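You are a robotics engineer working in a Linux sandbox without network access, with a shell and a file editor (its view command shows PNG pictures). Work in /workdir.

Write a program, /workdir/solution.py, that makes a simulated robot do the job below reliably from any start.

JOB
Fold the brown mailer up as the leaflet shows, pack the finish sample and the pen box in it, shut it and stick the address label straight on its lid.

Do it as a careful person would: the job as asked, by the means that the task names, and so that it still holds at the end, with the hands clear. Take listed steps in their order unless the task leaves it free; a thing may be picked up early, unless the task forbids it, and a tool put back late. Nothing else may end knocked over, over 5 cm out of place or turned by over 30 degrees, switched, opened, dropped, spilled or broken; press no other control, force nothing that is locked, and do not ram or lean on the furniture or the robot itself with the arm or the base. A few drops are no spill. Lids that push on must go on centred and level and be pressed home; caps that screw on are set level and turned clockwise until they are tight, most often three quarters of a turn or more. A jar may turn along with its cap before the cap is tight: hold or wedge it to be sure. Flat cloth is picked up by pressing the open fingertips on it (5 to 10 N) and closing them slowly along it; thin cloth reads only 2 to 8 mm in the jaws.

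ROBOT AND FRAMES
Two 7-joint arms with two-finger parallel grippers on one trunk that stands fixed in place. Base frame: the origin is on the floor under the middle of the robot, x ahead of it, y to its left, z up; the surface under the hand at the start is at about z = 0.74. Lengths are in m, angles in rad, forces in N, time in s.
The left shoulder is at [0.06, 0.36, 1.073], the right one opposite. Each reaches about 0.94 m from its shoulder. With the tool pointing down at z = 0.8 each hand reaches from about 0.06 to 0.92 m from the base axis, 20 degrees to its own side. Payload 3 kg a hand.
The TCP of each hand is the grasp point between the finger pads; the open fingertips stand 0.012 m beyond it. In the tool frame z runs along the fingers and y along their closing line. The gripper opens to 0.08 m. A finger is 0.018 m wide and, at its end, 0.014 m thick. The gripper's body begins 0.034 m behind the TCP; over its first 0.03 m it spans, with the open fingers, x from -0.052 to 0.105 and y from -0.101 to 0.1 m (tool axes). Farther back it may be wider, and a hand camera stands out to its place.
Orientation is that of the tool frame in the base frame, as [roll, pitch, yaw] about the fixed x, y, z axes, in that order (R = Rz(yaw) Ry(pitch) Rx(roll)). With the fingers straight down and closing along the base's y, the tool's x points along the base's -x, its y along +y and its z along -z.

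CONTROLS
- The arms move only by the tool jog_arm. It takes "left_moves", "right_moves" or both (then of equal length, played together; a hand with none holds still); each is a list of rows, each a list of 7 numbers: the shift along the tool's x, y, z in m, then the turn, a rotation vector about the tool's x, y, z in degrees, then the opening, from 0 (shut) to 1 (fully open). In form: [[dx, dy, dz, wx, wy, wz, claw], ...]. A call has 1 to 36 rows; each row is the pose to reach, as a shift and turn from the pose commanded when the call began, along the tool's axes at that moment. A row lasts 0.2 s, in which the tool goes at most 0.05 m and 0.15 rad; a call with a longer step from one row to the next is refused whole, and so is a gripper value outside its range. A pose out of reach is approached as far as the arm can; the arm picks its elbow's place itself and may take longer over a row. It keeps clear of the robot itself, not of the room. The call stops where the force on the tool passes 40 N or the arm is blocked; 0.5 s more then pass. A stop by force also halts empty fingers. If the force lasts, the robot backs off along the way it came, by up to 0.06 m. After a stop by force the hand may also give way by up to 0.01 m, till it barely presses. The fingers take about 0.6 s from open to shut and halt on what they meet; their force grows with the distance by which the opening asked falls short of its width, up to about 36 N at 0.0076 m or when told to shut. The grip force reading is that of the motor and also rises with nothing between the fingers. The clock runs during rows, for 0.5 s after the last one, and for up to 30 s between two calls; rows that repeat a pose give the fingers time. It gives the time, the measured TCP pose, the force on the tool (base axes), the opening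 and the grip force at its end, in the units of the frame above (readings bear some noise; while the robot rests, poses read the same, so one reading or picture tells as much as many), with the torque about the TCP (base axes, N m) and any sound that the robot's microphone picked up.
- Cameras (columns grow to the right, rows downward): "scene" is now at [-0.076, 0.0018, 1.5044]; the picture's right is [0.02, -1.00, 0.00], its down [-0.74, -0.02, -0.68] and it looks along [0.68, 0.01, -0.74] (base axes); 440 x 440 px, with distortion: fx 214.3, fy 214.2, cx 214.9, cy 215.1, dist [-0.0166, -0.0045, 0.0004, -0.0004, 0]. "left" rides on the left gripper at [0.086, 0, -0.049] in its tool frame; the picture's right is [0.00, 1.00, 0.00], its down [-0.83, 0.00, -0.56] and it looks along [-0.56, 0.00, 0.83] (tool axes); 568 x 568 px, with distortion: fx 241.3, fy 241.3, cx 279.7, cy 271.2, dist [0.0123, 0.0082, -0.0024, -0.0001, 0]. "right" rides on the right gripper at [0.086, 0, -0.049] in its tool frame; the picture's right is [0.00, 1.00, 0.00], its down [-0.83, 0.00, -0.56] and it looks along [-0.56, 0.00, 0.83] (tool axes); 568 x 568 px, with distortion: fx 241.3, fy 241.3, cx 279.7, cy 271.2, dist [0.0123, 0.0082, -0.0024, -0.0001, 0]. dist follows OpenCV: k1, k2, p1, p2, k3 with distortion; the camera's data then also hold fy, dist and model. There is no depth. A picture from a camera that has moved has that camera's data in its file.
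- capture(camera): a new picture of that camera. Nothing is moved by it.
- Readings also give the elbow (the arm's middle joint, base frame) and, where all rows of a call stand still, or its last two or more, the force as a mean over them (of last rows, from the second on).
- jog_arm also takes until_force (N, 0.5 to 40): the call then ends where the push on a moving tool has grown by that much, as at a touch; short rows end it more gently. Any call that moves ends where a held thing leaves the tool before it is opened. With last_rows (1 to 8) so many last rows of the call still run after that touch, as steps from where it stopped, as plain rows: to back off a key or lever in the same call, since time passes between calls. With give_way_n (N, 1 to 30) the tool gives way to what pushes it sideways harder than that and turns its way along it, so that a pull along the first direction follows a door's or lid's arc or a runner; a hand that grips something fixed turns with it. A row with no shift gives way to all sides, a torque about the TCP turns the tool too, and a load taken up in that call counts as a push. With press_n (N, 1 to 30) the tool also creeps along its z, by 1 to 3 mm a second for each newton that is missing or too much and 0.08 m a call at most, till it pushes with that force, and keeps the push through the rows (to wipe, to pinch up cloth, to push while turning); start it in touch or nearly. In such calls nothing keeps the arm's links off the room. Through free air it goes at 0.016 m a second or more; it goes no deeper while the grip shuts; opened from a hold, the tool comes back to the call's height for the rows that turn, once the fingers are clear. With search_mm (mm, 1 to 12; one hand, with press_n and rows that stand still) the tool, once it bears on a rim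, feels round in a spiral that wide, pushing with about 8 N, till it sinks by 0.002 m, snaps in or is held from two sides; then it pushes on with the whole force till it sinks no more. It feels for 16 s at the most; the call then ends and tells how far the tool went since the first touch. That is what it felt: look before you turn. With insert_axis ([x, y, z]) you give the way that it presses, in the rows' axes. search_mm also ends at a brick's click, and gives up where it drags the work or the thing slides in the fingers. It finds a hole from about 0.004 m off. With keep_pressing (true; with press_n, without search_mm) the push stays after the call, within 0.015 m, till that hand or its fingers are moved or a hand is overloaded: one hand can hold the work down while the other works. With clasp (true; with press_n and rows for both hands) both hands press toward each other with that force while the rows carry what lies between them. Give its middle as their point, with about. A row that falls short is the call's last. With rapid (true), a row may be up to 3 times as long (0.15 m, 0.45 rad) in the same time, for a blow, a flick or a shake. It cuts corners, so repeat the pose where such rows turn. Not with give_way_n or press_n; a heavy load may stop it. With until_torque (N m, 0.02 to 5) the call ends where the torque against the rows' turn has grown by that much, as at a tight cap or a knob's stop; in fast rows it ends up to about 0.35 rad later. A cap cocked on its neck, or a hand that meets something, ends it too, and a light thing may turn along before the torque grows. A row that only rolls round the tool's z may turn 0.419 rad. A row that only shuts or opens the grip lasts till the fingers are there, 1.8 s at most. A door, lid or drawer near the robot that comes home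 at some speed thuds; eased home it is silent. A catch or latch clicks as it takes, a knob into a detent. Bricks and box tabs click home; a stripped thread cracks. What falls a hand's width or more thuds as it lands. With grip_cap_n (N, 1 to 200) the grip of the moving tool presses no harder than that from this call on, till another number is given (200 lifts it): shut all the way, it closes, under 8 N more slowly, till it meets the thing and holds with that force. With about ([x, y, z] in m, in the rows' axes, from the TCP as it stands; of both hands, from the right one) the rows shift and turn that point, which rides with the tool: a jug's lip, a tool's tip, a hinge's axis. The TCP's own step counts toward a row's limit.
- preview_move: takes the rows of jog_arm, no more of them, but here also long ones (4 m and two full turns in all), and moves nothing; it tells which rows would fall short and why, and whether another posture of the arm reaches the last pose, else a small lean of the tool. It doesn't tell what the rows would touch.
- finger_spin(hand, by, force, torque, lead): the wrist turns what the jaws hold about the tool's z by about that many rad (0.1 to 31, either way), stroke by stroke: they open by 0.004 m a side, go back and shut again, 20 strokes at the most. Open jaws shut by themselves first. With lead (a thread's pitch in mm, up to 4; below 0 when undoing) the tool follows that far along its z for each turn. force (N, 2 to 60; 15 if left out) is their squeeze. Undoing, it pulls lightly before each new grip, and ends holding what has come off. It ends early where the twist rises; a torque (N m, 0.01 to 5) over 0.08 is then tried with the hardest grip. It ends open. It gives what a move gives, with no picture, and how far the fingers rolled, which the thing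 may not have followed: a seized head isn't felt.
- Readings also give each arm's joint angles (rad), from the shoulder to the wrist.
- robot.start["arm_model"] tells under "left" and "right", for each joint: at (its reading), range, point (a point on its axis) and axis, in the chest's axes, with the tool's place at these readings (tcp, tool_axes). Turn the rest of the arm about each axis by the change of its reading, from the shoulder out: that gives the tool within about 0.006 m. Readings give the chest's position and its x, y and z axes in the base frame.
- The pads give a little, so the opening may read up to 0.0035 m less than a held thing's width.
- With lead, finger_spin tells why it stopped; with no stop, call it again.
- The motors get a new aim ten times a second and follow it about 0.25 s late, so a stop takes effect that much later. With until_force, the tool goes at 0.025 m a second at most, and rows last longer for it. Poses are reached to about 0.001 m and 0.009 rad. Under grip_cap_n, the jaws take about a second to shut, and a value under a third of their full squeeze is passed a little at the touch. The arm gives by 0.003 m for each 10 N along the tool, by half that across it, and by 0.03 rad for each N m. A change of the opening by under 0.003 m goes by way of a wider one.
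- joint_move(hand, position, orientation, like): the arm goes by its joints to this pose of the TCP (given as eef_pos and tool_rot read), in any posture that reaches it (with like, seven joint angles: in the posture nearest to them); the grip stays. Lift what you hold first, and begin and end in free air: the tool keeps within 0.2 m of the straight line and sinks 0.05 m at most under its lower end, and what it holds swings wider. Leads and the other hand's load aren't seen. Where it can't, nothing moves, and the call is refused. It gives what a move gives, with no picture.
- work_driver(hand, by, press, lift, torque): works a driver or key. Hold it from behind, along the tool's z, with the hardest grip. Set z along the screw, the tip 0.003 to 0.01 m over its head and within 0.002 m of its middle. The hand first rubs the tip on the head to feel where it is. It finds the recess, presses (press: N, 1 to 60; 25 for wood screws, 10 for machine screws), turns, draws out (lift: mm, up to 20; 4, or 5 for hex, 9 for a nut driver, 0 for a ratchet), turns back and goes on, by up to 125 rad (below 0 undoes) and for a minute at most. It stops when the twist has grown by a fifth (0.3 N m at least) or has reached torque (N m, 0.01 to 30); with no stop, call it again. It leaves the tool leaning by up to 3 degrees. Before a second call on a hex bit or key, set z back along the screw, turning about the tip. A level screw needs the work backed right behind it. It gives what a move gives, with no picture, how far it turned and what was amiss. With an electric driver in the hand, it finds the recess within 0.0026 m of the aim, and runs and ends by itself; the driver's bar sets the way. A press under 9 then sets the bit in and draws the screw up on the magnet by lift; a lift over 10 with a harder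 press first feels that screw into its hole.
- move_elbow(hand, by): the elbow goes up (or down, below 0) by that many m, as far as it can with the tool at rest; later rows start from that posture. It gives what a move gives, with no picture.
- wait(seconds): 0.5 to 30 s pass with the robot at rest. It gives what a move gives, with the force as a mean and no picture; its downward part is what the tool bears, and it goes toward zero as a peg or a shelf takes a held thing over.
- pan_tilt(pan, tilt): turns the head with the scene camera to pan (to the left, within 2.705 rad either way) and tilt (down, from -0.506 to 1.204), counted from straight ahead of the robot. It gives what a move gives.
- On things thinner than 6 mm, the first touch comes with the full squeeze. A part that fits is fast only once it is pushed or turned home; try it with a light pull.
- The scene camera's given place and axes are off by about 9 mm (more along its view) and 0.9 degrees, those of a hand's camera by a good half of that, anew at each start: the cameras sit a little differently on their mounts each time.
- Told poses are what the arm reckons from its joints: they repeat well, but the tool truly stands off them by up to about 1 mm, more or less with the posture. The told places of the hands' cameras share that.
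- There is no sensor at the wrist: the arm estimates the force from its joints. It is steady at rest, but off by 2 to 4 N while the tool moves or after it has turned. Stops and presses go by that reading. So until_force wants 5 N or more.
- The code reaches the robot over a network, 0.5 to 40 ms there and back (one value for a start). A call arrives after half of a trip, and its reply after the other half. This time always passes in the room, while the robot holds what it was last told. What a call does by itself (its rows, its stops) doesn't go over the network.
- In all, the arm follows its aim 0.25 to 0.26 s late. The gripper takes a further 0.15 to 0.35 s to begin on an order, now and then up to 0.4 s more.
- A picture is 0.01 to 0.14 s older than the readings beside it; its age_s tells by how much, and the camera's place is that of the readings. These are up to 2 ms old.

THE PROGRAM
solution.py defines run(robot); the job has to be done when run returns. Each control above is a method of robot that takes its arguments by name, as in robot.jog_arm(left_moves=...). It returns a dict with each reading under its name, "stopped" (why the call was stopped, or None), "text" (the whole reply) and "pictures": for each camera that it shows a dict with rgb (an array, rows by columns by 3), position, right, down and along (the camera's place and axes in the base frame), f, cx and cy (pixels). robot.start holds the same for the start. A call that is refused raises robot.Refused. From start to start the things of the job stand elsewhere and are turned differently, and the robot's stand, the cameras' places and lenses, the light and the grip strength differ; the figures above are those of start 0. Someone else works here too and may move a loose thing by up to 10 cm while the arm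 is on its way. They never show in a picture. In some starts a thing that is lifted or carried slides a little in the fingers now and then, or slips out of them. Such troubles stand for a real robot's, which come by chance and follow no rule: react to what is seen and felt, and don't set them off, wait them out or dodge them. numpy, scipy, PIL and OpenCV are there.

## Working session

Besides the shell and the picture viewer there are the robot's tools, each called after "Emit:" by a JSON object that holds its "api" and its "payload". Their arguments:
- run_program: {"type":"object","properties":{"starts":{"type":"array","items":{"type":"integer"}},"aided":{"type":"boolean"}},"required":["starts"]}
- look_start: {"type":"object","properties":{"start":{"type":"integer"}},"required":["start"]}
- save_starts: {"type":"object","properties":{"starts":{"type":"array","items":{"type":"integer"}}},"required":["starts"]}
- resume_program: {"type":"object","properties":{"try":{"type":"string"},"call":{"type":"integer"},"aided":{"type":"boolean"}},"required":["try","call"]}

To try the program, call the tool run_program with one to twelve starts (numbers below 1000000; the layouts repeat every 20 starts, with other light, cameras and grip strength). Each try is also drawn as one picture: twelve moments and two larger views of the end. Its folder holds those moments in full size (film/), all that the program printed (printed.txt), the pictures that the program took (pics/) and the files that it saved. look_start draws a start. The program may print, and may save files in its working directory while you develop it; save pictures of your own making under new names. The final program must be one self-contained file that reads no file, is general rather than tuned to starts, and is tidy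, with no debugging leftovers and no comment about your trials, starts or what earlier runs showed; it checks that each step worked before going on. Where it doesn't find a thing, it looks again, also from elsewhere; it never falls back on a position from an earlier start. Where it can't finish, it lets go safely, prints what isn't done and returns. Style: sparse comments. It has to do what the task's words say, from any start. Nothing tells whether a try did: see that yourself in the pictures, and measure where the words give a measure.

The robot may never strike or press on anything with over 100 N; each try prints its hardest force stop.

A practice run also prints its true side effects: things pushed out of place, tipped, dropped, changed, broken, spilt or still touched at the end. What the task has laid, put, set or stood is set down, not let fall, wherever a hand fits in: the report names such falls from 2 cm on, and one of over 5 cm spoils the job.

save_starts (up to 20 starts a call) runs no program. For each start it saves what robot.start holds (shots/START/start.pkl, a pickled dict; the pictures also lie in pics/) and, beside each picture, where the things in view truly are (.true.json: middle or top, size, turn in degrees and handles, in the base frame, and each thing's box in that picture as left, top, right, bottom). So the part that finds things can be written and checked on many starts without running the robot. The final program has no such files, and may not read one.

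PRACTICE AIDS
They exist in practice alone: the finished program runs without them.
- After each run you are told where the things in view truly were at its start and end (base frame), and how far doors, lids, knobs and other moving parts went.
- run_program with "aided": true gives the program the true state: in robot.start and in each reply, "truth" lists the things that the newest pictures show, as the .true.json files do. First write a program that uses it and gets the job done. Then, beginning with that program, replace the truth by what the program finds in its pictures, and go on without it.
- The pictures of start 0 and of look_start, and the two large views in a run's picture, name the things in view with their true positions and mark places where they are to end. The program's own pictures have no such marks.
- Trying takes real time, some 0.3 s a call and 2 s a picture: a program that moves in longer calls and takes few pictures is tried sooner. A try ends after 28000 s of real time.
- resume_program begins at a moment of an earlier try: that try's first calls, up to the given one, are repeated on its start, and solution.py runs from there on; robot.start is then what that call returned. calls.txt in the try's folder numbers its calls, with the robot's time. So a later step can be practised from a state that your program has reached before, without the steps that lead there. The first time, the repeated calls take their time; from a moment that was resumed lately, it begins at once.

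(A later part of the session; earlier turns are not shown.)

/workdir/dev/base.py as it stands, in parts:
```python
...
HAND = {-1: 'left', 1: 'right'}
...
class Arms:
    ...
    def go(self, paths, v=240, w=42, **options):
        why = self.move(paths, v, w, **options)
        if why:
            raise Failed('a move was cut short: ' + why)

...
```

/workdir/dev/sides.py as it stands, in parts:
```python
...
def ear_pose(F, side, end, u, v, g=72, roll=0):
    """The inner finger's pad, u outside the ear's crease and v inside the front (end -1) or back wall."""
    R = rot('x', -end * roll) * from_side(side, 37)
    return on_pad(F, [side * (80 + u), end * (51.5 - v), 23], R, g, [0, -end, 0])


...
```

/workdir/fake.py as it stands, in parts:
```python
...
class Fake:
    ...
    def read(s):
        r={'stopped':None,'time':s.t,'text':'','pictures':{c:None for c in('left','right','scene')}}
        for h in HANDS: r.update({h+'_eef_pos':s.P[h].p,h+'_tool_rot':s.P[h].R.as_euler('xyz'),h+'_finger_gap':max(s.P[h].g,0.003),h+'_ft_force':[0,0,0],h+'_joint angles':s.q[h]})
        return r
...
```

```bash
cd /workdir && ls && cat dev/base.py && cat dev/aid.py
```

```text
__pycache__
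dev
fake.py
geo.py
kin.py
mk.sh
mont.py
old
pics
runs
shots
solution.py
start0
t1.py
t2.py
t3.py
t4.py
t5.py
tr.py
vis.py
import cv2
import numpy as np
from scipy.optimize import least_squares
from scipy.spatial.transform import Rotation as Rot

HANDS = ('left', 'right')
HAND = {-1: 'left', 1: 'right'}
TABLE = 740.0


class Failed(Exception):
    pass


# Lengths are in mm and angles in degrees; heights count from the table top.

def rot(axis, deg):
    return Rot.from_euler(axis, deg, degrees=True)


def cs(deg):
    return np.array([np.cos(np.radians(deg)), np.sin(np.radians(deg))])


def wrap(deg, period=360):
    return (deg + period / 2) % period - period / 2


def steps(a, b, step):
    return np.linspace(a, b, max(1, int(np.ceil(abs(b - a) / step))) + 1)[1:]


def plumb(camera):
    """Tool pointing down, its camera toward the given bearing."""
    return rot('z', camera) * rot('x', 180)


class Pose:
    def __init__(self, p, R, g=0.0):
        self.p, self.R, self.g = np.array(p, float), R, g

    def shifted(self, d):
        return Pose(self.p + d, self.R, self.g)

    def up(self, h):
        return self.shifted([0, 0, h])

    def back(self, d):
        return self.shifted(self.R.apply([0, 0, -d]))

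    def gap(self, g):
        return Pose(self.p, self.R, g)

    def toward(self, other, t):
        turn = Rot.from_rotvec((other.R * self.R.inv()).as_rotvec() * t)
        return Pose(self.p + t * (other.p - self.p), turn * self.R, self.g + t * (other.g - self.g))


class Frame:
    """A place and heading on the table."""

    def __init__(self, x, y, yaw):
        self.o, self.yaw, self.R = np.array([x, y, 0.0]), yaw, rot('z', yaw)

    def point(self, p):
        return self.o + self.R.apply(np.array(p, float))

    def local(self, p):
        return self.R.inv().apply(np.array(p, float) - self.o)

    def pose(self, p, R, g=0.0, at=(0, 0, 12)):
        """The pose that puts the tool's point `at` on p."""
        R = self.R * R
        return Pose(self.point(p) - R.apply(np.array(at, float)), R, g)

    def moved(self, x, y, yaw=0.0):
        return Frame(*self.point([x, y, 0])[:2], self.yaw + yaw)

    def toward(self, other, t):
        return Frame(*(self.o + t * (other.o - self.o))[:2], self.yaw + t * wrap(other.yaw - self.yaw))


BASE = Frame(0, 0, 0)


class Arms:
    def __init__(self, robot):
        self.robot, self.r = robot, robot.start
        self.cmd = {h: self.measured(h) for h in HANDS}

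    def measured(self, h):
        return Pose(np.array(self.r[h + '_eef_pos']) * 1000 - [0, 0, TABLE],
                    Rot.from_euler('xyz', self.r[h + '_tool_rot']), self.r[h + '_finger_gap'] * 1000)

    def force(self, h):
        return np.array(self.r[h + '_ft_force'])

    def wait(self, seconds):
        self.r = self.robot.wait(seconds=seconds)

    def posture(self, h, P):
        """Joint angles for P with the elbow up and the wrist well within its range."""
        model = {k: np.array(v, float) for k, v in self.robot.start['arm_model'][h].items()}
        goal = (P.p + [0, 0, TABLE]) / 1000 - self.robot.start['chest position']
        low, high = model['range'].T

        def misfit(q):
            p, R = model['tcp'], Rot.from_matrix(model['tool_axes'].T)
            for turn, point in zip(Rot.from_rotvec((model['axis'] * (q - model['at'])[:, None])[::-1]), model['point'][::-1]):
                p, R = point + turn.apply(p - point), turn * R
            strain = ((2 * q - low - high) / (high - low)) ** 4
            return np.r_[100 * (p - goal), 30 * (R * P.R.inv()).as_rotvec(), q[2], strain]

        fits = [least_squares(misfit, [0, 0.4, 0, 2.2, roll, 0.9, -0.5], bounds=(low, high), max_nfev=25) for roll in (-1.7, 0, 1.7)]
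        return min(fits, key=lambda fit: fit.cost).x

    def swing(self, h, P, work=None):
        """Goes to P by the joints, in the posture that suits the pose where the hand is to work."""
        self.r = self.robot.joint_move(hand=h, position=((P.p + [0, 0, TABLE]) / 1000).tolist(),
                                       orientation=P.R.as_euler('xyz').tolist(), like=self.posture(h, work or P).tolist())
        self.cmd[h] = P.gap(self.cmd[h].g)
        if self.r['stopped']:
            self.cmd[h] = self.measured(h).gap(self.cmd[h].g)
            raise Failed('a move was cut short: ' + self.r['stopped'])

    def move(self, paths, v=240, w=42, jump=False, **options):
        """Runs the hands through their poses together; returns why they did not get there, or None."""
        paths = {h: [p] if isinstance(p, Pose) else list(p) for h, p in paths.items()}
        last, rows = {h: self.cmd[h] for h in paths}, []
        for i in range(max(map(len, paths.values()))):
            goal = {h: p[min(i, len(p) - 1)] for h, p in paths.items()}
            seconds = max(max(np.linalg.norm(goal[h].p - last[h].p) / v,
                              np.degrees((goal[h].R * last[h].R.inv()).magnitude()) / w) for h in paths)
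            if jump:
                last = {h: last[h].gap(goal[h].g) for h in paths}
            rows += [{h: last[h].toward(goal[h], t) for h in paths} for t in steps(0, 1, 0.2001 / max(seconds, 0.1))]
            last = goal
        for first in range(0, len(rows), 36):
            chunk, moves = rows[first:first + 36], {}
            for h in paths:
                start, inv = self.cmd[h].p, self.cmd[h].R.inv()
                moves[h + '_moves'] = [np.r_[inv.apply(row[h].p - start) / 1000, (inv * row[h].R).as_rotvec(degrees=True),
                                             np.clip(row[h].g / 80, 0, 1)].tolist() for row in chunk]
            self.r = self.robot.jog_arm(**moves, **options)
            self.cmd.update(chunk[-1])
            short = [h for h in paths if any(key.startswith(h + ' hand out of reach') for key in self.r)]
            if self.r['stopped'] or short:
                print('STOP', self.r['time'], str(self.r['stopped'])[:90], [v for k, v in self.r.items() if 'out of reach' in k], [self.r[h + '_joint angles'] for h in short])  #dbg
                for h in HANDS if self.r['stopped'] else short:
                    self.cmd[h] = self.measured(h).gap(self.cmd[h].g)
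                return self.r['stopped'] or 'out of reach'
        return None

    def go(self, paths, v=240, w=42, **options):
        why = self.move(paths, v, w, **options)
        if why:
            raise Failed('a move was cut short: ' + why)

    def grip(self, h, g, **options):
        self.go({h: self.cmd[h].gap(g)}, **options)
        return self.measured(h).g

    def look(self, camera):
        reply = self.robot.capture(camera=camera)
        self.r = {**self.r, **reply}  #dbg
        return reply['pictures'][camera]


VERB=0; JOINTS=0; FINE=[]
KNOWN={}
def things(A):
    KNOWN.update({t['name']:t for t in A.r.get('truth',[])}); return KNOWN
def tframe(A,name='brown mailer'):
    m=things(A)[name]; yaw=m['yaw']; T={t['name']:t for t in A.r['truth']}
    if name=='brown mailer' and all(abs(t.get('now',0))<1 for n,t in T.items() if 'front' not in n) and 'brown mailer tuck flap' in T:
        d=np.array(T['brown mailer tuck flap']['pivot'])-m['centre']; yaw=np.degrees(np.arctan2(d[1],d[0]))-90
    return Frame(m['centre'][0]*1000,m['centre'][1]*1000,yaw)
def short(n): return ''.join(w[0] for w in n.split()[2:]).upper()
def show(A,tag,F=None,cam=None,only=None,**ang):
    if cam:
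        for c in cam.split(): A.look(c)
    T={t['name']:t for t in A.r.get('truth',[])}
    s=f"{tag} t={A.r['time']:.0f}"
    if 'brown mailer' in T:
        m=T['brown mailer']; F_=F or BASE
        s+=" M(%.0f %.0f %.0f) %.0f/%s"%(*F_.local(np.array(m['centre'])*1000-[0,0,TABLE]),wrap(m['yaw']-F_.yaw),m['tilt'])
    now={short(n):round(t['now']) for n,t in sorted(T.items()) if 'now' in t}
    s+=' '+' '.join(f"{n}={a}" for n,a in now.items() if (abs(a-LAST.get(n,0))>1 or n in ang) and n not in FINE)
    s+=''.join(' %s?'%n for n in ang if n not in now)
    if FINE: s+=' ['+' '.join('%.1f'%t['now'] for k in FINE for n,t in T.items() if short(n)==k)+']'
    LAST.update({n:a for n,a in now.items() if abs(a-LAST.get(n,0))>1 or n in ang})
    for h in HANDS:
        f=(F or BASE).R.inv().apply(A.force(h))
        s+=' %s(%.0f %.0f %.0f|%.1f)'%(h[0],*f,A.r[h+'_finger_gap']*1000)
        if F is not None and VERB:
            m=A.measured(h); s+='e(%.1f %.1f %.1f/%.1f)'%(*F.R.inv().apply(m.p-A.cmd[h].p),np.degrees((m.R*A.cmd[h].R.inv()).magnitude()))
    if JOINTS or tag in('over','taken','beside','carried'): s+=' q'+' '.join(str([round(q,1) for q in A.r[h+'_joint angles']]).replace(' ','') for h in HANDS)
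    extra=[l for l in A.r['text'].split('\n') if 'sound' in l.lower() or 'click' in l.lower() or 'heard' in l.lower()]
    print(s.replace('-0 ','0 ').replace('-0)','0)').replace('-0|','0|'),*extra)
LAST={}
def run(robot):
    try: trial(robot)
    except Failed as e:
        print('FAILED',str(e)[:60])
        for c in('scene','left','right'): robot.capture(camera=c)
import json
LOG={}; RESUME={}
class Arms(Arms):
    def __init__(s,robot):
        super().__init__(robot); k='%.1f'%robot.start['time']
        if RESUME and robot.start['time']>0:
            k=min(RESUME,key=lambda t:abs(float(t)-robot.start['time'])); s.cmd={h:Pose(v[:3],Rot.from_rotvec(v[3:6]),v[6]) for h,v in RESUME[k].items()}; LOG[k]=RESUME[k]
    def note(s): LOG['%.2f'%s.r['time']]={h:np.r_[P.p,P.R.as_rotvec(),P.g].round(5).tolist() for h,P in s.cmd.items()}
    def move(s,*a,**k):
        w=super().move(*a,**k); s.note(); return w
    def wait(s,t): super().wait(t); s.note()
    def swing(s,*a,**k): super().swing(*a,**k); s.note()
def run(robot):
    try: trial(robot)
    except Failed as e:
        print('FAILED',str(e)[:70])
        for c in('scene','left','right'): robot.capture(camera=c)
    finally: json.dump(LOG,open('cmd.json','w'))
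```

```bash
cd /workdir && cat dev/drag.py dev/front.py
```

```text
MIDDLE = 45
PRESS_POINTS = np.array([[side * x, y, 0] for side in (-1, 1) for x, y in (
    (30, -90), (65, -90), (105, -80), (125, -32), (170, -28), (170, 0), (170, 28), (125, 32), (105, 78), (60, 110),
    (85, 145), (100, 172), (50, 190), (15, 195), (40, 235), (60, -45), (60, 0), (60, 55), (110, 0), (20, 150))], float)


def drag(A, F, G, edge, feeder):
    """Slides the flat blank toward G under the fingertips of both hands."""
    here, there = F.moved(0, MIDDLE), G.moved(0, MIDDLE)
    turn = wrap(there.yaw - here.yaw)
    if abs(turn) > 30:
        there = Frame(max(there.o[0] + 30, 390), there.o[1], there.yaw)
    far = np.linalg.norm(there.o - here.o)
    limit = 25 if far > 60 else 65
    there = Frame(*there.o[:2], here.yaw + np.clip(turn, -limit, limit))
    way = [Frame(*here.toward(there, t).o[:2], here.toward(there, t * t).yaw).moved(0, -MIDDLE) for t in np.linspace(0, 1, 9)]
    tracks = np.array([H.point(PRESS_POINTS) for H in way])
    usable = (tracks[..., 0].min(0) > edge + 25) & (np.linalg.norm(tracks - feeder.o, axis=2).min(0) > 215)
    apart = tracks[:, :, None] - tracks[:, None, :]
    score = np.minimum(apart[..., 1].min(0), 250) - 0.2 * np.abs(apart[..., 0].mean(0)) - 1e3 * ~(usable[:, None] & usable)
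    picks = np.unravel_index(score.argmax(), score.shape)
    ahead = Frame(0, 0, -90)
    paths = {HAND[side]: [ahead.pose(ahead.local(p) - [0, 0, 1.5], leaning(side, 12), 0, (8.8, 0, 12)) for p in tracks[:, i]]
             for side, i in zip((-1, 1), picks)}
    land(A, {h: path[0] for h, path in paths.items()}, 50)
    show(A, 'pressed', F)  #dbg
    A.move(paths, v=22)
    show(A, 'dragged', way[-1])  #dbg
    A.go({h: A.cmd[h].up(40) for h in HANDS})
    return way[-1]


def leaning(side, deg):
    """Fingers closing along the mailer's y, camera outward, wrist leaning out to that side."""
    return rot('y', side * deg) * plumb(90 - 90 * side)


def on_pad(F, p, R, g, toward, over=0.0):
    """Puts p on the pad of the finger that lies toward the given direction, `over` mm from its tip."""
    return F.pose(p, R, g, (0, np.sign(R.apply([0, 1, 0]) @ toward) * g / 2, 12 - over))


def unwind(P, Q, t):
    """A pose between two, the camera passing on the robot's side so that the wrist stays in range."""
    def split(R):
        z = R.apply([0, 0, 1])
        axis = np.cross([0, 0, -1], z)
        tilt = axis / max(np.linalg.norm(axis), 1e-9) * np.arccos(np.clip(-z[2], -1, 1))
        x = (Rot.from_rotvec(-tilt) * R).apply([1, 0, 0])
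        return np.r_[tilt, np.degrees(np.arctan2(x[1], x[0])) % 360]
    mean = (1 - t) * split(P.R) + t * split(Q.R)
    return Pose(P.p + t * (Q.p - P.p), Rot.from_rotvec(mean[:3]) * plumb(mean[3]), Q.g)


def hover(A, goals, height):
    """Rises to the given height, crosses over and stays there."""
    def high(P):
        return P.up(max(0.0, height - P.p[2]))
    ends = {h: (high(A.cmd[h]), high(P)) for h, P in goals.items()}
    A.go({h: [P] + [unwind(P, Q, t) for t in (0.33, 0.67, 1)] for h, (P, Q) in ends.items()})


def land(A, goals, height=90):
    hover(A, goals, height)
    A.go({h: P.up(max(0.0, 24 - P.p[2])) for h, P in goals.items()}, v=200)
    A.go(goals, v=14)


def touch_down(A, h, depth):
    """Lowers what the hand holds till it meets the table; returns the height of the fingertips."""
    if not A.move({h: A.cmd[h].up(-depth)}, v=8, until_force=6):
        raise Failed('the card in the %s hand does not reach the table' % h)
    return A.measured(h).p[2] - 12


def fork(A, h):
    """Shuts the fingers on a panel whose edge lies on one of them, which turns the panel up."""
    for _ in range(3):
        A.grip(h, 20)
        if 1 < A.grip(h, 0) < 3.5:
            return
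    raise Failed('the %s hand has no grip on the card' % h)


def between(a, b, step):
    a, b = np.array(a, float), np.array(b, float)
    return [a + t * (b - a) for t in steps(0, 1, step / max(np.abs(b - a).max(), 1e-6))]


def under_front(F, y, z, lean):
    return on_pad(F, [30, y, z], rot('x', lean) * plumb(0), 54, [0, -1, 0], 14)


def front_grip(F, side, x, lean, roll=0.0, g=0.0, r=40.0):
    """The hand on the front wall, r from its crease, about which it rolls the wall outward."""
    p = np.array([side * x, -51.5, 1.5]) + rot('x', roll).apply([0, 0, r])
    return F.pose(p, rot('x', roll) * leaning(side, lean), g)


def behind_front(F, angle):
    y, z = [-51.5, 1.5] + 46 * cs(180 - angle) + 1.5 * cs(270 - angle)
    return on_pad(F, [30, y, z], plumb(0), 36, [0, -1, 0])


def raise_front(A, F):
    """Lifts the front wall where it overhangs the table, creases it and keeps hold of it."""
    pin = F.pose([-25, 195, -2], leaning(-1, 18), 56, (8.8, 0, 12))
    land(A, {'left': pin.up(1), 'right': under_front(F, -124, 26, 20)})
    A.go({'right': [under_front(F, -124, 0, 20), under_front(F, -108, 0, 20), under_front(F, -105, 28, 25),
                    under_front(F, -99, 50, 35)]}, v=40)
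    show(A, 'under', F)  #dbg
    A.go({'right': A.cmd['right'].shifted(F.R.apply([0, -8, -9])).gap(20)}, v=6)
    A.go({'left': [pin.up(20), pin.shifted(F.R.apply([-50, 30, 30]))]})
    fork(A, 'right')
    show(A, 'fgrip', F)  #dbg
    A.go({'right': [front_grip(F, 1, 30, 0, roll, r=42) for roll in steps(35, 0, 8)]})
    r = touch_down(A, 'right', 22)
    show(A, 'r%.0f' % r, F)  #dbg
    A.go({'right': [front_grip(F, 1, 30, 0, roll, r=r) for roll in np.r_[steps(0, -32, 8), steps(-32, 25, 8)]]})
    show(A, 'f68', F, FW=68)  #dbg
    land(A, {'left': pin}, 0)
    A.grip('right', 36)
    A.go({'right': behind_front(F, 60)})
    show(A, 'fw0', F)  #dbg
    A.go({'right': [behind_front(F, a) for a in steps(60, 132, 10)]}, v=42)
    A.move({'right': behind_front(F, 148)}, v=8, until_force=12)
    A.wait(10)
    show(A, 'fw148', F, FW=148)  #dbg
    A.go({'right': [behind_front(F, a) for a in steps(140, 76, 14)] + [front_grip(F, 1, 30, 20, 2, 36)]}, v=70)
    show(A, 'loose', F, FW=88)  #dbg
    A.grip('right', 0)
    A.go({'left': [pin.up(30), under_flap(F, 240, 120)]})


def under_flap(F, y, z):
    return on_pad(F, [0, y, z], rot('x', -35) * plumb(180), 38, [0, 1, 0], 14)


def flap_grip(F, r, wall, flap):
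    """The hand on the tuck flap, r from its crease; back wall and lid lie in line. Angles are to the table."""
    return F.pose([0, *([51.5, 1.5] + 158.7 * cs(wall) + r * cs(flap))], rot('x', flap - 90) * plumb(180))


def catch_flap(A, F):
    """Seesaws the blank on the table's edge at F, so that a finger gets under the tuck flap, and grips that."""
    A.go({'right': front_grip(F, 1, 30, 20).up(1), 'left': under_flap(F, 282, 100)}, v=120)
    A.go({'right': front_grip(F, 1, 30, 20, 12).up(-10)}, v=20)
    show(A, 'tipped', F, 'left')  #dbg
    A.go({'left': under_flap(F, 282, 33)}, v=100)
    A.go({'left': under_flap(F, 252, 33)}, v=40)
    show(A, 'in', F)  #dbg
    A.go({'right': front_grip(F, 1, 30, 20)})
    A.grip('right', 60)
    fork(A, 'left')
    show(A, 'shut', F)  #dbg
    A.go({'left': [flap_grip(F, 36, 0, a) for a in steps(55, 90, 8)]}, v=60)
    r = touch_down(A, 'left', 26)
    show(A, 'r%.0f' % r, F, TF=90)  #dbg
    A.go({'left': [flap_grip(F, r, 0, a) for a in steps(90, 62, 8)]})
    A.grip('right', 0)
    show(A, 'flap', F, TF=62)  #dbg
    return r - 1.5


def raise_back(A, F, G, r):
    """Swings back wall and lid up while carrying the blank to G, then folds them far over."""
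    last = (0, 62, 0, 0)
    for stage in ((45, 50, -8, 0.4), (86, 68, 3, 0.9), (42, 56, 2, 1)):
        way = [(F.toward(G, t), wall, flap, roll) for wall, flap, roll, t in between(last, stage, 6)]
        A.go({'left': [flap_grip(H, r, wall, flap) for H, wall, flap, _ in way],
              'right': [front_grip(H, 1, 30, 20, roll).up(1) for H, _, _, roll in way]}, v=140)
        last = stage
        show(A, stage, way[-1][0], BW=stage[0], TF=stage[1] - stage[0], FW=90 - stage[2])  #dbg
    A.grip('right', 24)
    show(A, 'relaxed', G)  #dbg
    land(A, {'right': G.pose([184, 0, -5], leaning(1, 12), 58, (8.8, 0, 12))}, 85)
    show(A, 'held', G)  #dbg
    A.go({'left': [flap_grip(G, r + 3, *k) for k in between((42, 52), (100, 82), 6)]}, v=140)
    show(A, 'b100', G, BW=100, TF=-18)  #dbg
    A.go({'left': [flap_grip(G, r + 3, *k) for k in between((100, 82), (147, 123), 6)]}, v=140)
    show(A, 'b153', G, BW=147, TF=-24)  #dbg
    A.wait(5)
    A.go({'left': [flap_grip(G, r + 3, *k) for k in between((147, 123), (82, 84), 7)]}, v=160)
    show(A, 'b84', G, BW=84, TF=0)  #dbg
    A.grip('left', 50)
    A.go({'left': A.cmd['left'].up(55)})
    show(A, 'bfree', G, 'scene', BW=77)  #dbg
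```

```bash
cd /workdir && cat dev/sides.py dev/e1.py; cat mk.sh
```

```text
def from_side(side, pitch):
    """Fingers pointing in from that side and closing along the mailer's y, camera up."""
    return rot('y', side * (90 - pitch)) * plumb(90 + 90 * side)


def ear_pose(F, side, end, u, v, g=72, roll=0):
    """The inner finger's pad, u outside the ear's crease and v inside the front (end -1) or back wall."""
    R = rot('x', -end * roll) * from_side(side, 37)
    return on_pad(F, [side * (80 + u), end * (51.5 - v), 23], R, g, [0, -end, 0])


def ready(A, h, P, height=200):
    """Brings the hand over P in a posture that suits it."""
    A.go({h: A.cmd[h].up(max(0.0, height - A.cmd[h].p[2]))})
    A.swing(h, P.up(max(0.0, height - P.p[2])), P)


def fold_ear(A, F, side, end):
    """Pushes an ear round its corner and pinches it against its wall, so that it stays turned in."""
    h, e = HAND[side], ('R' if side > 0 else 'L') + ('FE' if end < 0 else 'BE')
    def at(*k):
        return ear_pose(F, side, end, *k)
    A.go({h: [at(70, -38), at(43, -38)]})
    show(A, 'behind', F)  #dbg
    A.go({h: [at(43, -16), at(39, -2)]}, v=50)
    show(A, 'half', F, **{e: 35})  #dbg
    A.go({h: [at(28, 9), at(12, 14), at(-13, 16)]}, v=45)
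    show(A, 'in', F, **{e: 125})  #dbg
    A.go({h: at(-13, 1, 0, 3)}, v=30)
    A.wait(0.5)
    show(A, 'pinch', F, **{e: 175})  #dbg


def leave_ear(A, F, side, end):
    A.grip(HAND[side], 40)
    A.go({HAND[side]: [ear_pose(F, side, end, u, 14) for u in (14, 70)]}, v=90)
    show(A, 'free', F, **{('R' if side > 0 else 'L') + ('FE' if end < 0 else 'BE'): 96})  #dbg


def fold_ears(A, F, side):
    """Ends with the hand holding the back wall."""
    ready(A, HAND[side], ear_pose(F, side, -1, 75, 0), 160)
    fold_ear(A, F, side, -1)
    leave_ear(A, F, side, -1)
    fold_ear(A, F, side, 1)


def wall_pose(F, side, x, z, lean=0, g=0):
    """Fingers astride a side wall; x and z give the tip of the inner finger's pad."""
    return on_pad(F, [side * x, -22, z], rot('y', side * lean) * plumb(-90), g, [-side, 0, 0])


def holding(F, side, roll=2):
    return front_grip(F, side, 52, 24, roll, r=45)


def raise_wall(A, F, side):
    """Lifts the mailer with the other hand, so that a finger gets under the side wall, and bends that up."""
    h, other, n = HAND[side], HAND[-side], 'R' if side > 0 else 'L'
    held = A.cmd[other]
    def under(x, z, lean=50, g=78):
        return on_pad(F, [side * x, -22, z], rot('y', side * lean) * plumb(-90), g, [side, 0, 0])
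    ready(A, h, under(222, 25), 150)
    A.go({h: under(222, 25)})
    show(A, 'beside', F)  #dbg
    A.go({other: held.up(70)}, v=90)
    A.go({h: under(184, 25)}, v=80)
    show(A, 'under', F)  #dbg
    A.go({other: [held.up(30), held], h: [under(*[83, 0] + 102 * cs(a)) for a in (25, 40)]}, v=60)
    show(A, 'down', F, **{n + 'OW': 40})  #dbg
    A.go({h: [under(*[83, 0] + 104 * cs(a)) for a in steps(40, 92, 10)]}, v=80)
    show(A, 'up', F, **{n + 'OW': 90})  #dbg
    A.go({h: [under(*[83, 61] + 46 * cs(a), 40, 50) for a in steps(90, 190, 15)]}, v=60)
    show(A, 'over', F, BW=80)  #dbg
    A.go({h: [under(55, 100, 45, 50), under(110, 125, 50, 50), wall_pose(F, side, 170, 125, 50)]})
    A.go({h: wall_pose(F, side, 170, 84, 50)})
    show(A, 'off', F, **{n + 'OW': 45})  #dbg


def roll_wall(A, F, side):
    """Rolls a side wall over the ears, while the other hand holds the mailer."""
    h = HAND[side]
    way = ((112, 86, 50, 50), (82, 88, 45, 52), (56, 76, 40, 52), (49, 60, 22, 46), (52, 42, 8, 37), (60, 26, 0, 28))
    A.go({h: [wall_pose(F, side, *k) for k in way]}, v=45)
    show(A, 'rolled', F, BW=80, FW=90)  #dbg
    A.go({h: wall_pose(F, side, 79.8, 37)}, v=7, grip_cap_n=18, jump=True)
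    show(A, 'pinch', F, BW=80, FW=90)  #dbg


def seat_wall(A, F, side):
    h = HAND[side]
    A.move({h: wall_pose(F, side, 79.8, 2)}, v=10, until_force=32)
    show(A, 'z%.1f' % (A.measured(h).p[2] - 12), F, BW=80, FW=90)  #dbg
    A.go({h: A.measured(h).gap(0)})
    A.grip(h, 36, grip_cap_n=200)
    A.go({h: A.cmd[h].up(60)}, v=120)
    n = 'R' if side > 0 else 'L'  #dbg
    show(A, 'seated', F, **{n + 'OW': 90, n + 'WT': 90, n + 'IW': 90})  #dbg


def leave_front(A, F, side):
    h = HAND[side]
    A.grip(h, 36)
    A.go({h: [A.cmd[h].back(45), A.cmd[h].back(60).shifted(F.R.apply([side * 70, -20, 0]))]})


def take_front(A, F, side):
    h = HAND[side]
    P = holding(F, side).gap(36)
    ready(A, h, P.back(80), 115)
    A.go({h: P.back(45)})
    A.go({h: P}, v=100)
    A.grip(h, 0)
    show(A, 'taken', F, FW=88)  #dbg


def carry(A, F, G, h):
    P = A.cmd[h]
    Q = Pose(G.point(F.local(P.p)), G.R * F.R.inv() * P.R)
    A.go({h: [P.up(2), Q.up(2), Q]}, v=120)
    show(A, 'carried', G)  #dbg


EDGE=243
SWING=Frame(440,125,-62)
def park(A,I,T):
    R=plumb(0 if abs(wrap(I.yaw-150))<90 else 180); P=I.pose([0,0,5],R,80); Q=Pose([*T,P.p[2]+0.5],P.R,0)
    hover(A,{'left':P},70); A.go({'left':P},v=120); A.grip('left',0); hover(A,{'left':Q},60); A.go({'left':Q},v=60); A.grip('left',80); A.go({'left':A.cmd['left'].up(50)})
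def part1(A,F):
    raise_front(A,F); F=Frame(EDGE+8,80,-90); r=catch_flap(A,F); raise_back(A,F,SWING,r)
def part2(A):
    G=Frame(np.clip(EDGE+227,430,480),125,-90)
    A.go({'left':G.pose([-200,-40,200],plumb(-135)),'right':A.cmd['right'].up(100)})
    take_front(A,SWING,1); carry(A,SWING,G,'right')
    fold_ears(A,G,-1); leave_ear(A,G,-1,1); leave_front(A,G,1); take_front(A,G,-1); fold_ears(A,G,1); leave_front(A,G,-1)
    raise_wall(A,G,-1); roll_wall(A,G,-1); seat_wall(A,G,-1)
    take_front(A,G,-1); leave_ear(A,G,1,1); H=G.moved(-80,0); carry(A,G,H,'left')
    raise_wall(A,H,1); roll_wall(A,H,1); seat_wall(A,H,1)
def trial(robot):
    if robot.start['time']>0:
        A=Arms(robot); part1(A,Frame(322,80,-88)); part2(A); return
    A=Arms(robot); F=tframe(A); feeder=Frame(469,-252,-100); G=Frame(EDGE+72,80,-90)
    park(A,tframe(A,'pen box'),(680,400)); park(A,tframe(A,'finish sample'),(600,480))
    for i in range(5):
        if np.linalg.norm(F.o-G.o)<8 and abs(wrap(F.yaw-G.yaw))<3: break
        drag(A,F,G,EDGE,feeder); A.look('scene'); F=tframe(A); show(A,'now',G)
    part1(A,F); part2(A)
def dry(robot,F):
    global touch_down,fork,EDGE
    touch_down=lambda A,h,d:28 if h=='right' else 23; fork=lambda A,h:A.grip(h,0)
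    EDGE=F.o[0]; robot.extra={"feeder":(F.o[1]/1000,-.250,-100),"leaflet":(EDGE/1000+.572,.008,-94)}
    A=Arms(robot); part1(A,Frame(EDGE+72,80,-90)); part2(A)
#!/bin/bash
# mk.sh [-r RUN] files...
cd /workdir; R=""; if [ "$1" = "-r" ]; then R=$2; shift; shift; fi
cat dev/base.py dev/aid.py "$@" > solution.py
if [ -n "$R" ]; then echo "RESUME=$(cat $(find runs/${R}_* -name cmd.json | head -1))" >> solution.py; fi
python -m py_compile solution.py
```

```bash
cd /workdir && python - <<'E'
import re
s=open('dev/sides.py').read()
s=s.replace("""    A.go({HAND[side]: [ear_pose(F, side, end, u, 14) for u in (14, 70)]}, v=90)
""","""    A.go({HAND[side]: [ear_pose(F, side, end, u, 14) for u in (14, 70)] + [ear_pose(F, side, -1, 70, 14)]}, v=90)
""")
open('dev/sides.py','w').write(s)
E
./mk.sh -r 047 dev/drag.py dev/front.py dev/sides.py dev/e1.py && python fake.py 243 469 0 -q 2>&1 | tail -30
```

```text
in t=105 n=7 l.cam/LLW=-13@1 l.cam/L=-5@5 l.stalk/LLW=-2@6 l.body/LLW=0@6 l.cam/TF=5@6 [-0.    0.58  0.1   2.23  1.37  0.89  0.43] [ 0.82  0.5   0.13  2.23  1.24  0.17 -1.86]
pinch t=107 n=4 l.tip-/BW=-10@3 l.fin-/BW=-3@3 l.fin-/LBE=-3@3 l.cam/LLW=-2@0 l.cam/L=-1@0 l.stalk/LLW=2@0 [-0.    0.55  0.1   2.28  1.36  0.9   0.47] [ 0.82  0.5   0.13  2.23  1.24  0.17 -1.86]
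free t=111 n=16 l.cam/LLW=-8@3 l.stalk/LLW=0@2 l.cam/L=2@1 l.body/LLW=3@0 [-0.13  0.39  0.02  2.63  1.36  0.94  0.16] [ 0.82  0.5   0.13  2.23  1.24  0.17 -1.86]
pinch t=129 n=4 r.tip-/FW=-3@3 r.fin-/FW=5@3 r.fin-/RFE=5@3 [ 0.42  0.24  0.07  2.63  1.46  0.34 -2.51] [0.63 0.56 0.1  2.25 2.09 0.68 0.26]
half t=135 n=5 r.cam/RLW=-7@4 [ 0.42  0.24  0.07  2.63  1.46  0.34 -2.51] [0.46 0.7  0.02 1.99 1.66 0.78 0.58]
in t=137 n=7 r.cam/RLW=-13@1 r.cam/L=-5@5 r.stalk/RLW=-2@6 r.body/RLW=2@6 r.cam/TF=5@6 [ 0.42  0.24  0.07  2.63  1.46  0.34 -2.51] [0.51 0.72 0.08 1.95 1.72 0.7  0.59]
pinch t=139 n=4 r.tip+/BW=-10@3 r.fin+/BW=-3@3 r.fin+/RBE=-3@3 r.cam/RLW=-2@0 r.cam/L=-1@0 r.body/RLW=0@3 [ 0.42  0.24  0.07  2.63  1.46  0.34 -2.51] [0.51 0.7  0.1  2.   1.71 0.71 0.62]
beside t=145 n=22 r.tip+/BW=-10@0 r.tip+/RBE=-10@0 r.fin+/BW=-3@0 r.fin+/RBE=-3@0 r.body/RLW=0@0 [-0.2   0.33 -0.01  2.53  1.16  0.96 -1.23] [0.51 0.7  0.1  2.   1.71 0.71 0.62]
under t=148 n=7 r.body/RLW=-29@2 r.fin+/RLW=-10@1 r.tip+/RBE=-7@0 r.tip+/BW=-7@0 r.fin+/BW=-4@0 r.fin+/RBE=-3@0 [-0.15  0.32  0.04  2.55  1.24  0.92 -1.23] [0.51 0.52 0.1  2.08 1.63 0.7  0.76]
down t=150 n=7 r.body/RLW=-29@0 r.fin+/RLW=-11@3 r.tip+/BW=-10@6 r.tip+/RBE=-10@6 r.fin+/RBE=-4@5 r.fin+/BW=-4@5 [-0.12  0.19  0.07  2.6   1.23  0.93 -1.12] [0.49 0.7  0.12 2.   1.7  0.7  0.62]
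up t=151 n=6 r.tip+/BW=-10@0 r.tip+/RBE=-10@0 l.tip+/LIW=-5@5 r.fin+/BW=-3@0 r.fin+/RBE=-3@0 r.body/RLW=0@0 [-0.    0.07  0.18  2.62  1.36  0.87 -0.99] [0.49 0.7  0.12 2.   1.7  0.7  0.62]
over t=153 n=8 l.body/LIW=-39@7 l.fin+/LIW=-15@3 l.tip+/LIW=-12@1 r.tip+/RBE=-8@7 l.sbox/LIW=-3@7 l.fin+/LWT=-2@7 [ 0.1   0.26  0.27  2.54  1.47  0.58 -1.01] [0.49 0.7  0.12 2.   1.7  0.7  0.62]
off t=156 n=7 r.tip+/BW=-8@0 r.tip+/RBE=-8@0 l.tip-/LIW=-3@6 r.fin+/BW=-1@0 r.fin+/RBE=-1@0 r.body/RLW=3@0 [-0.18  0.23  0.03  2.58  1.17  0.96 -1.16] [0.49 0.7  0.12 2.   1.7  0.7  0.62]
rolled t=160 n=20 l.body/LIW=-37@12 l.fin+/LIW=-9@11 r.tip+/BW=-8@0 r.tip+/RBE=-8@0 l.tip+/LIW=-6@8 l.tip+/LWT=-5@9 [ 0.69  0.34 -0.22  2.62  0.36  0.21  0.13] [0.49 0.7  0.12 2.   1.7  0.7  0.62]
pinch t=163 n=9 l.body/LIW=-10@0 r.tip+/BW=-8@0 r.tip+/RBE=-8@0 l.tip-/LFE=-5@8 l.tip+/LFE=-5@0 r.fin+/BW=-1@0 [ 0.72  0.3  -0.26  2.63  0.34  0.23  0.13] [0.49 0.7  0.12 2.   1.7  0.7  0.62]
z2.0 t=167 n=18 l.body/LIW=-31@17 l.body/LFE=-10@17 l.tip+/LOW=-9@17 r.tip+/BW=-8@0 r.tip+/RBE=-8@0 l.tip-/LFE=-5@17 [ 0.65  0.42 -0.17  2.59  0.46  0.15  0.04] [0.49 0.7  0.12 2.   1.7  0.7  0.62]
seated t=169 n=5 l.body/LFE=-10@0 r.tip+/BW=-8@0 r.tip+/RBE=-8@0 l.tip-/LFE=-5@0 l.sbox/LBE=-2@0 r.fin+/BW=-1@0 [ 0.82  0.22 -0.39  2.65  0.28  0.3   0.18] [0.49 0.7  0.12 2.   1.7  0.7  0.62]
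taken t=175 n=21 r.tip+/BW=-8@0 r.tip+/RBE=-8@0 r.fin+/BW=-1@0 r.fin+/RBE=-1@0 r.body/RLW=3@0 r.cam/RLW=3@0 [ 0.42  0.24  0.07  2.63  1.46  0.34 -2.51] [0.49 0.7  0.12 2.   1.7  0.7  0.62]
free t=180 n=16 r.cam/RLW=-14@2 r.stalk/RLW=-7@2 r.cam/L=-3@1 r.body/RLW=3@0 l.fin+/LIW=6@0 [ 0.42  0.24  0.07  2.63  1.46  0.34 -2.51] [0.41 0.47 0.18 2.45 1.98 0.75 0.22]
carried t=181 n=6 l.fin+/LIW=6@5 [ 0.31  0.19 -0.04  2.7   1.35  0.41 -2.61] [0.41 0.47 0.18 2.45 1.98 0.75 0.22]
beside t=186 n=20 l.fin+/LIW=6@0 [ 0.31  0.19 -0.04  2.7   1.35  0.41 -2.61] [ 0.61  0.45  0.02  2.32  1.85  0.7  -1.1 ]
down t=191 n=7 l.fin+/LIW=6@6 [ 0.32  0.19 -0.05  2.7   1.35  0.41 -2.61] [ 0.66  0.41  0.08  2.24  1.82  0.6  -0.94]
up t=192 n=6 r.tip-/RIW=-5@5 l.fin+/LIW=6@0 [ 0.32  0.19 -0.05  2.7   1.35  0.41 -2.61] [ 0.74  0.44  0.13  2.08  1.75  0.48 -0.75]
over t=194 n=8 r.body/RIW=-39@7 r.fin-/RIW=-15@3 r.tip-/RIW=-12@1 r.sbox/RIW=-3@7 r.fin-/RWT=-2@7 r.fin-/ROW=3@7 [ 0.32  0.19 -0.05  2.7   1.35  0.41 -2.61] [ 0.83  0.65  0.14  1.91  1.53  0.32 -0.51]
off t=197 n=7 r.tip+/RIW=-3@6 l.fin+/LIW=6@0 [ 0.32  0.19 -0.05  2.7   1.35  0.41 -2.61] [ 0.58  0.4   0.1   2.3   1.82  0.63 -1.01]
rolled t=201 n=20 r.body/RIW=-37@12 r.fin-/RIW=-9@11 r.tip-/RIW=-6@8 r.tip-/RWT=-5@9 l.sbox/r.body=-1@19 r.sbox/RIW=0@7 [ 0.32  0.19 -0.05  2.7   1.35  0.41 -2.61] [ 1.31  0.74 -0.41  1.88  0.49  0.62  0.59]
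pinch t=204 n=9 r.body/RIW=-10@0 r.tip+/RFE=-5@8 r.tip-/RFE=-5@0 l.tip+/FW=-4@0 l.sbox/r.body=-0@0 r.fin-/RFE=3@0 [ 0.32  0.19 -0.05  2.7   1.35  0.41 -2.61] [ 1.32  0.71 -0.43  1.9   0.48  0.63  0.59]
z2.0 t=208 n=18 r.body/RIW=-31@17 r.body/RFE=-10@17 r.tip-/ROW=-9@17 r.tip+/RFE=-5@17 l.tip+/FW=-4@0 r.sbox/RBE=-2@17 [ 0.32  0.19 -0.05  2.7   1.35  0.41 -2.61] [ 1.29  0.78 -0.39  1.87  0.51  0.58  0.57]
seated t=210 n=5 r.body/RFE=-10@0 r.tip+/RFE=-5@0 l.tip+/FW=-4@0 r.sbox/RBE=-2@0 r.fin+/RFE=3@0 l.fin+/FW=4@0 [ 0.32  0.19 -0.05  2.7   1.35  0.41 -2.61] [ 1.33  0.66 -0.45  1.92  0.45  0.66  0.61]
total 210
```

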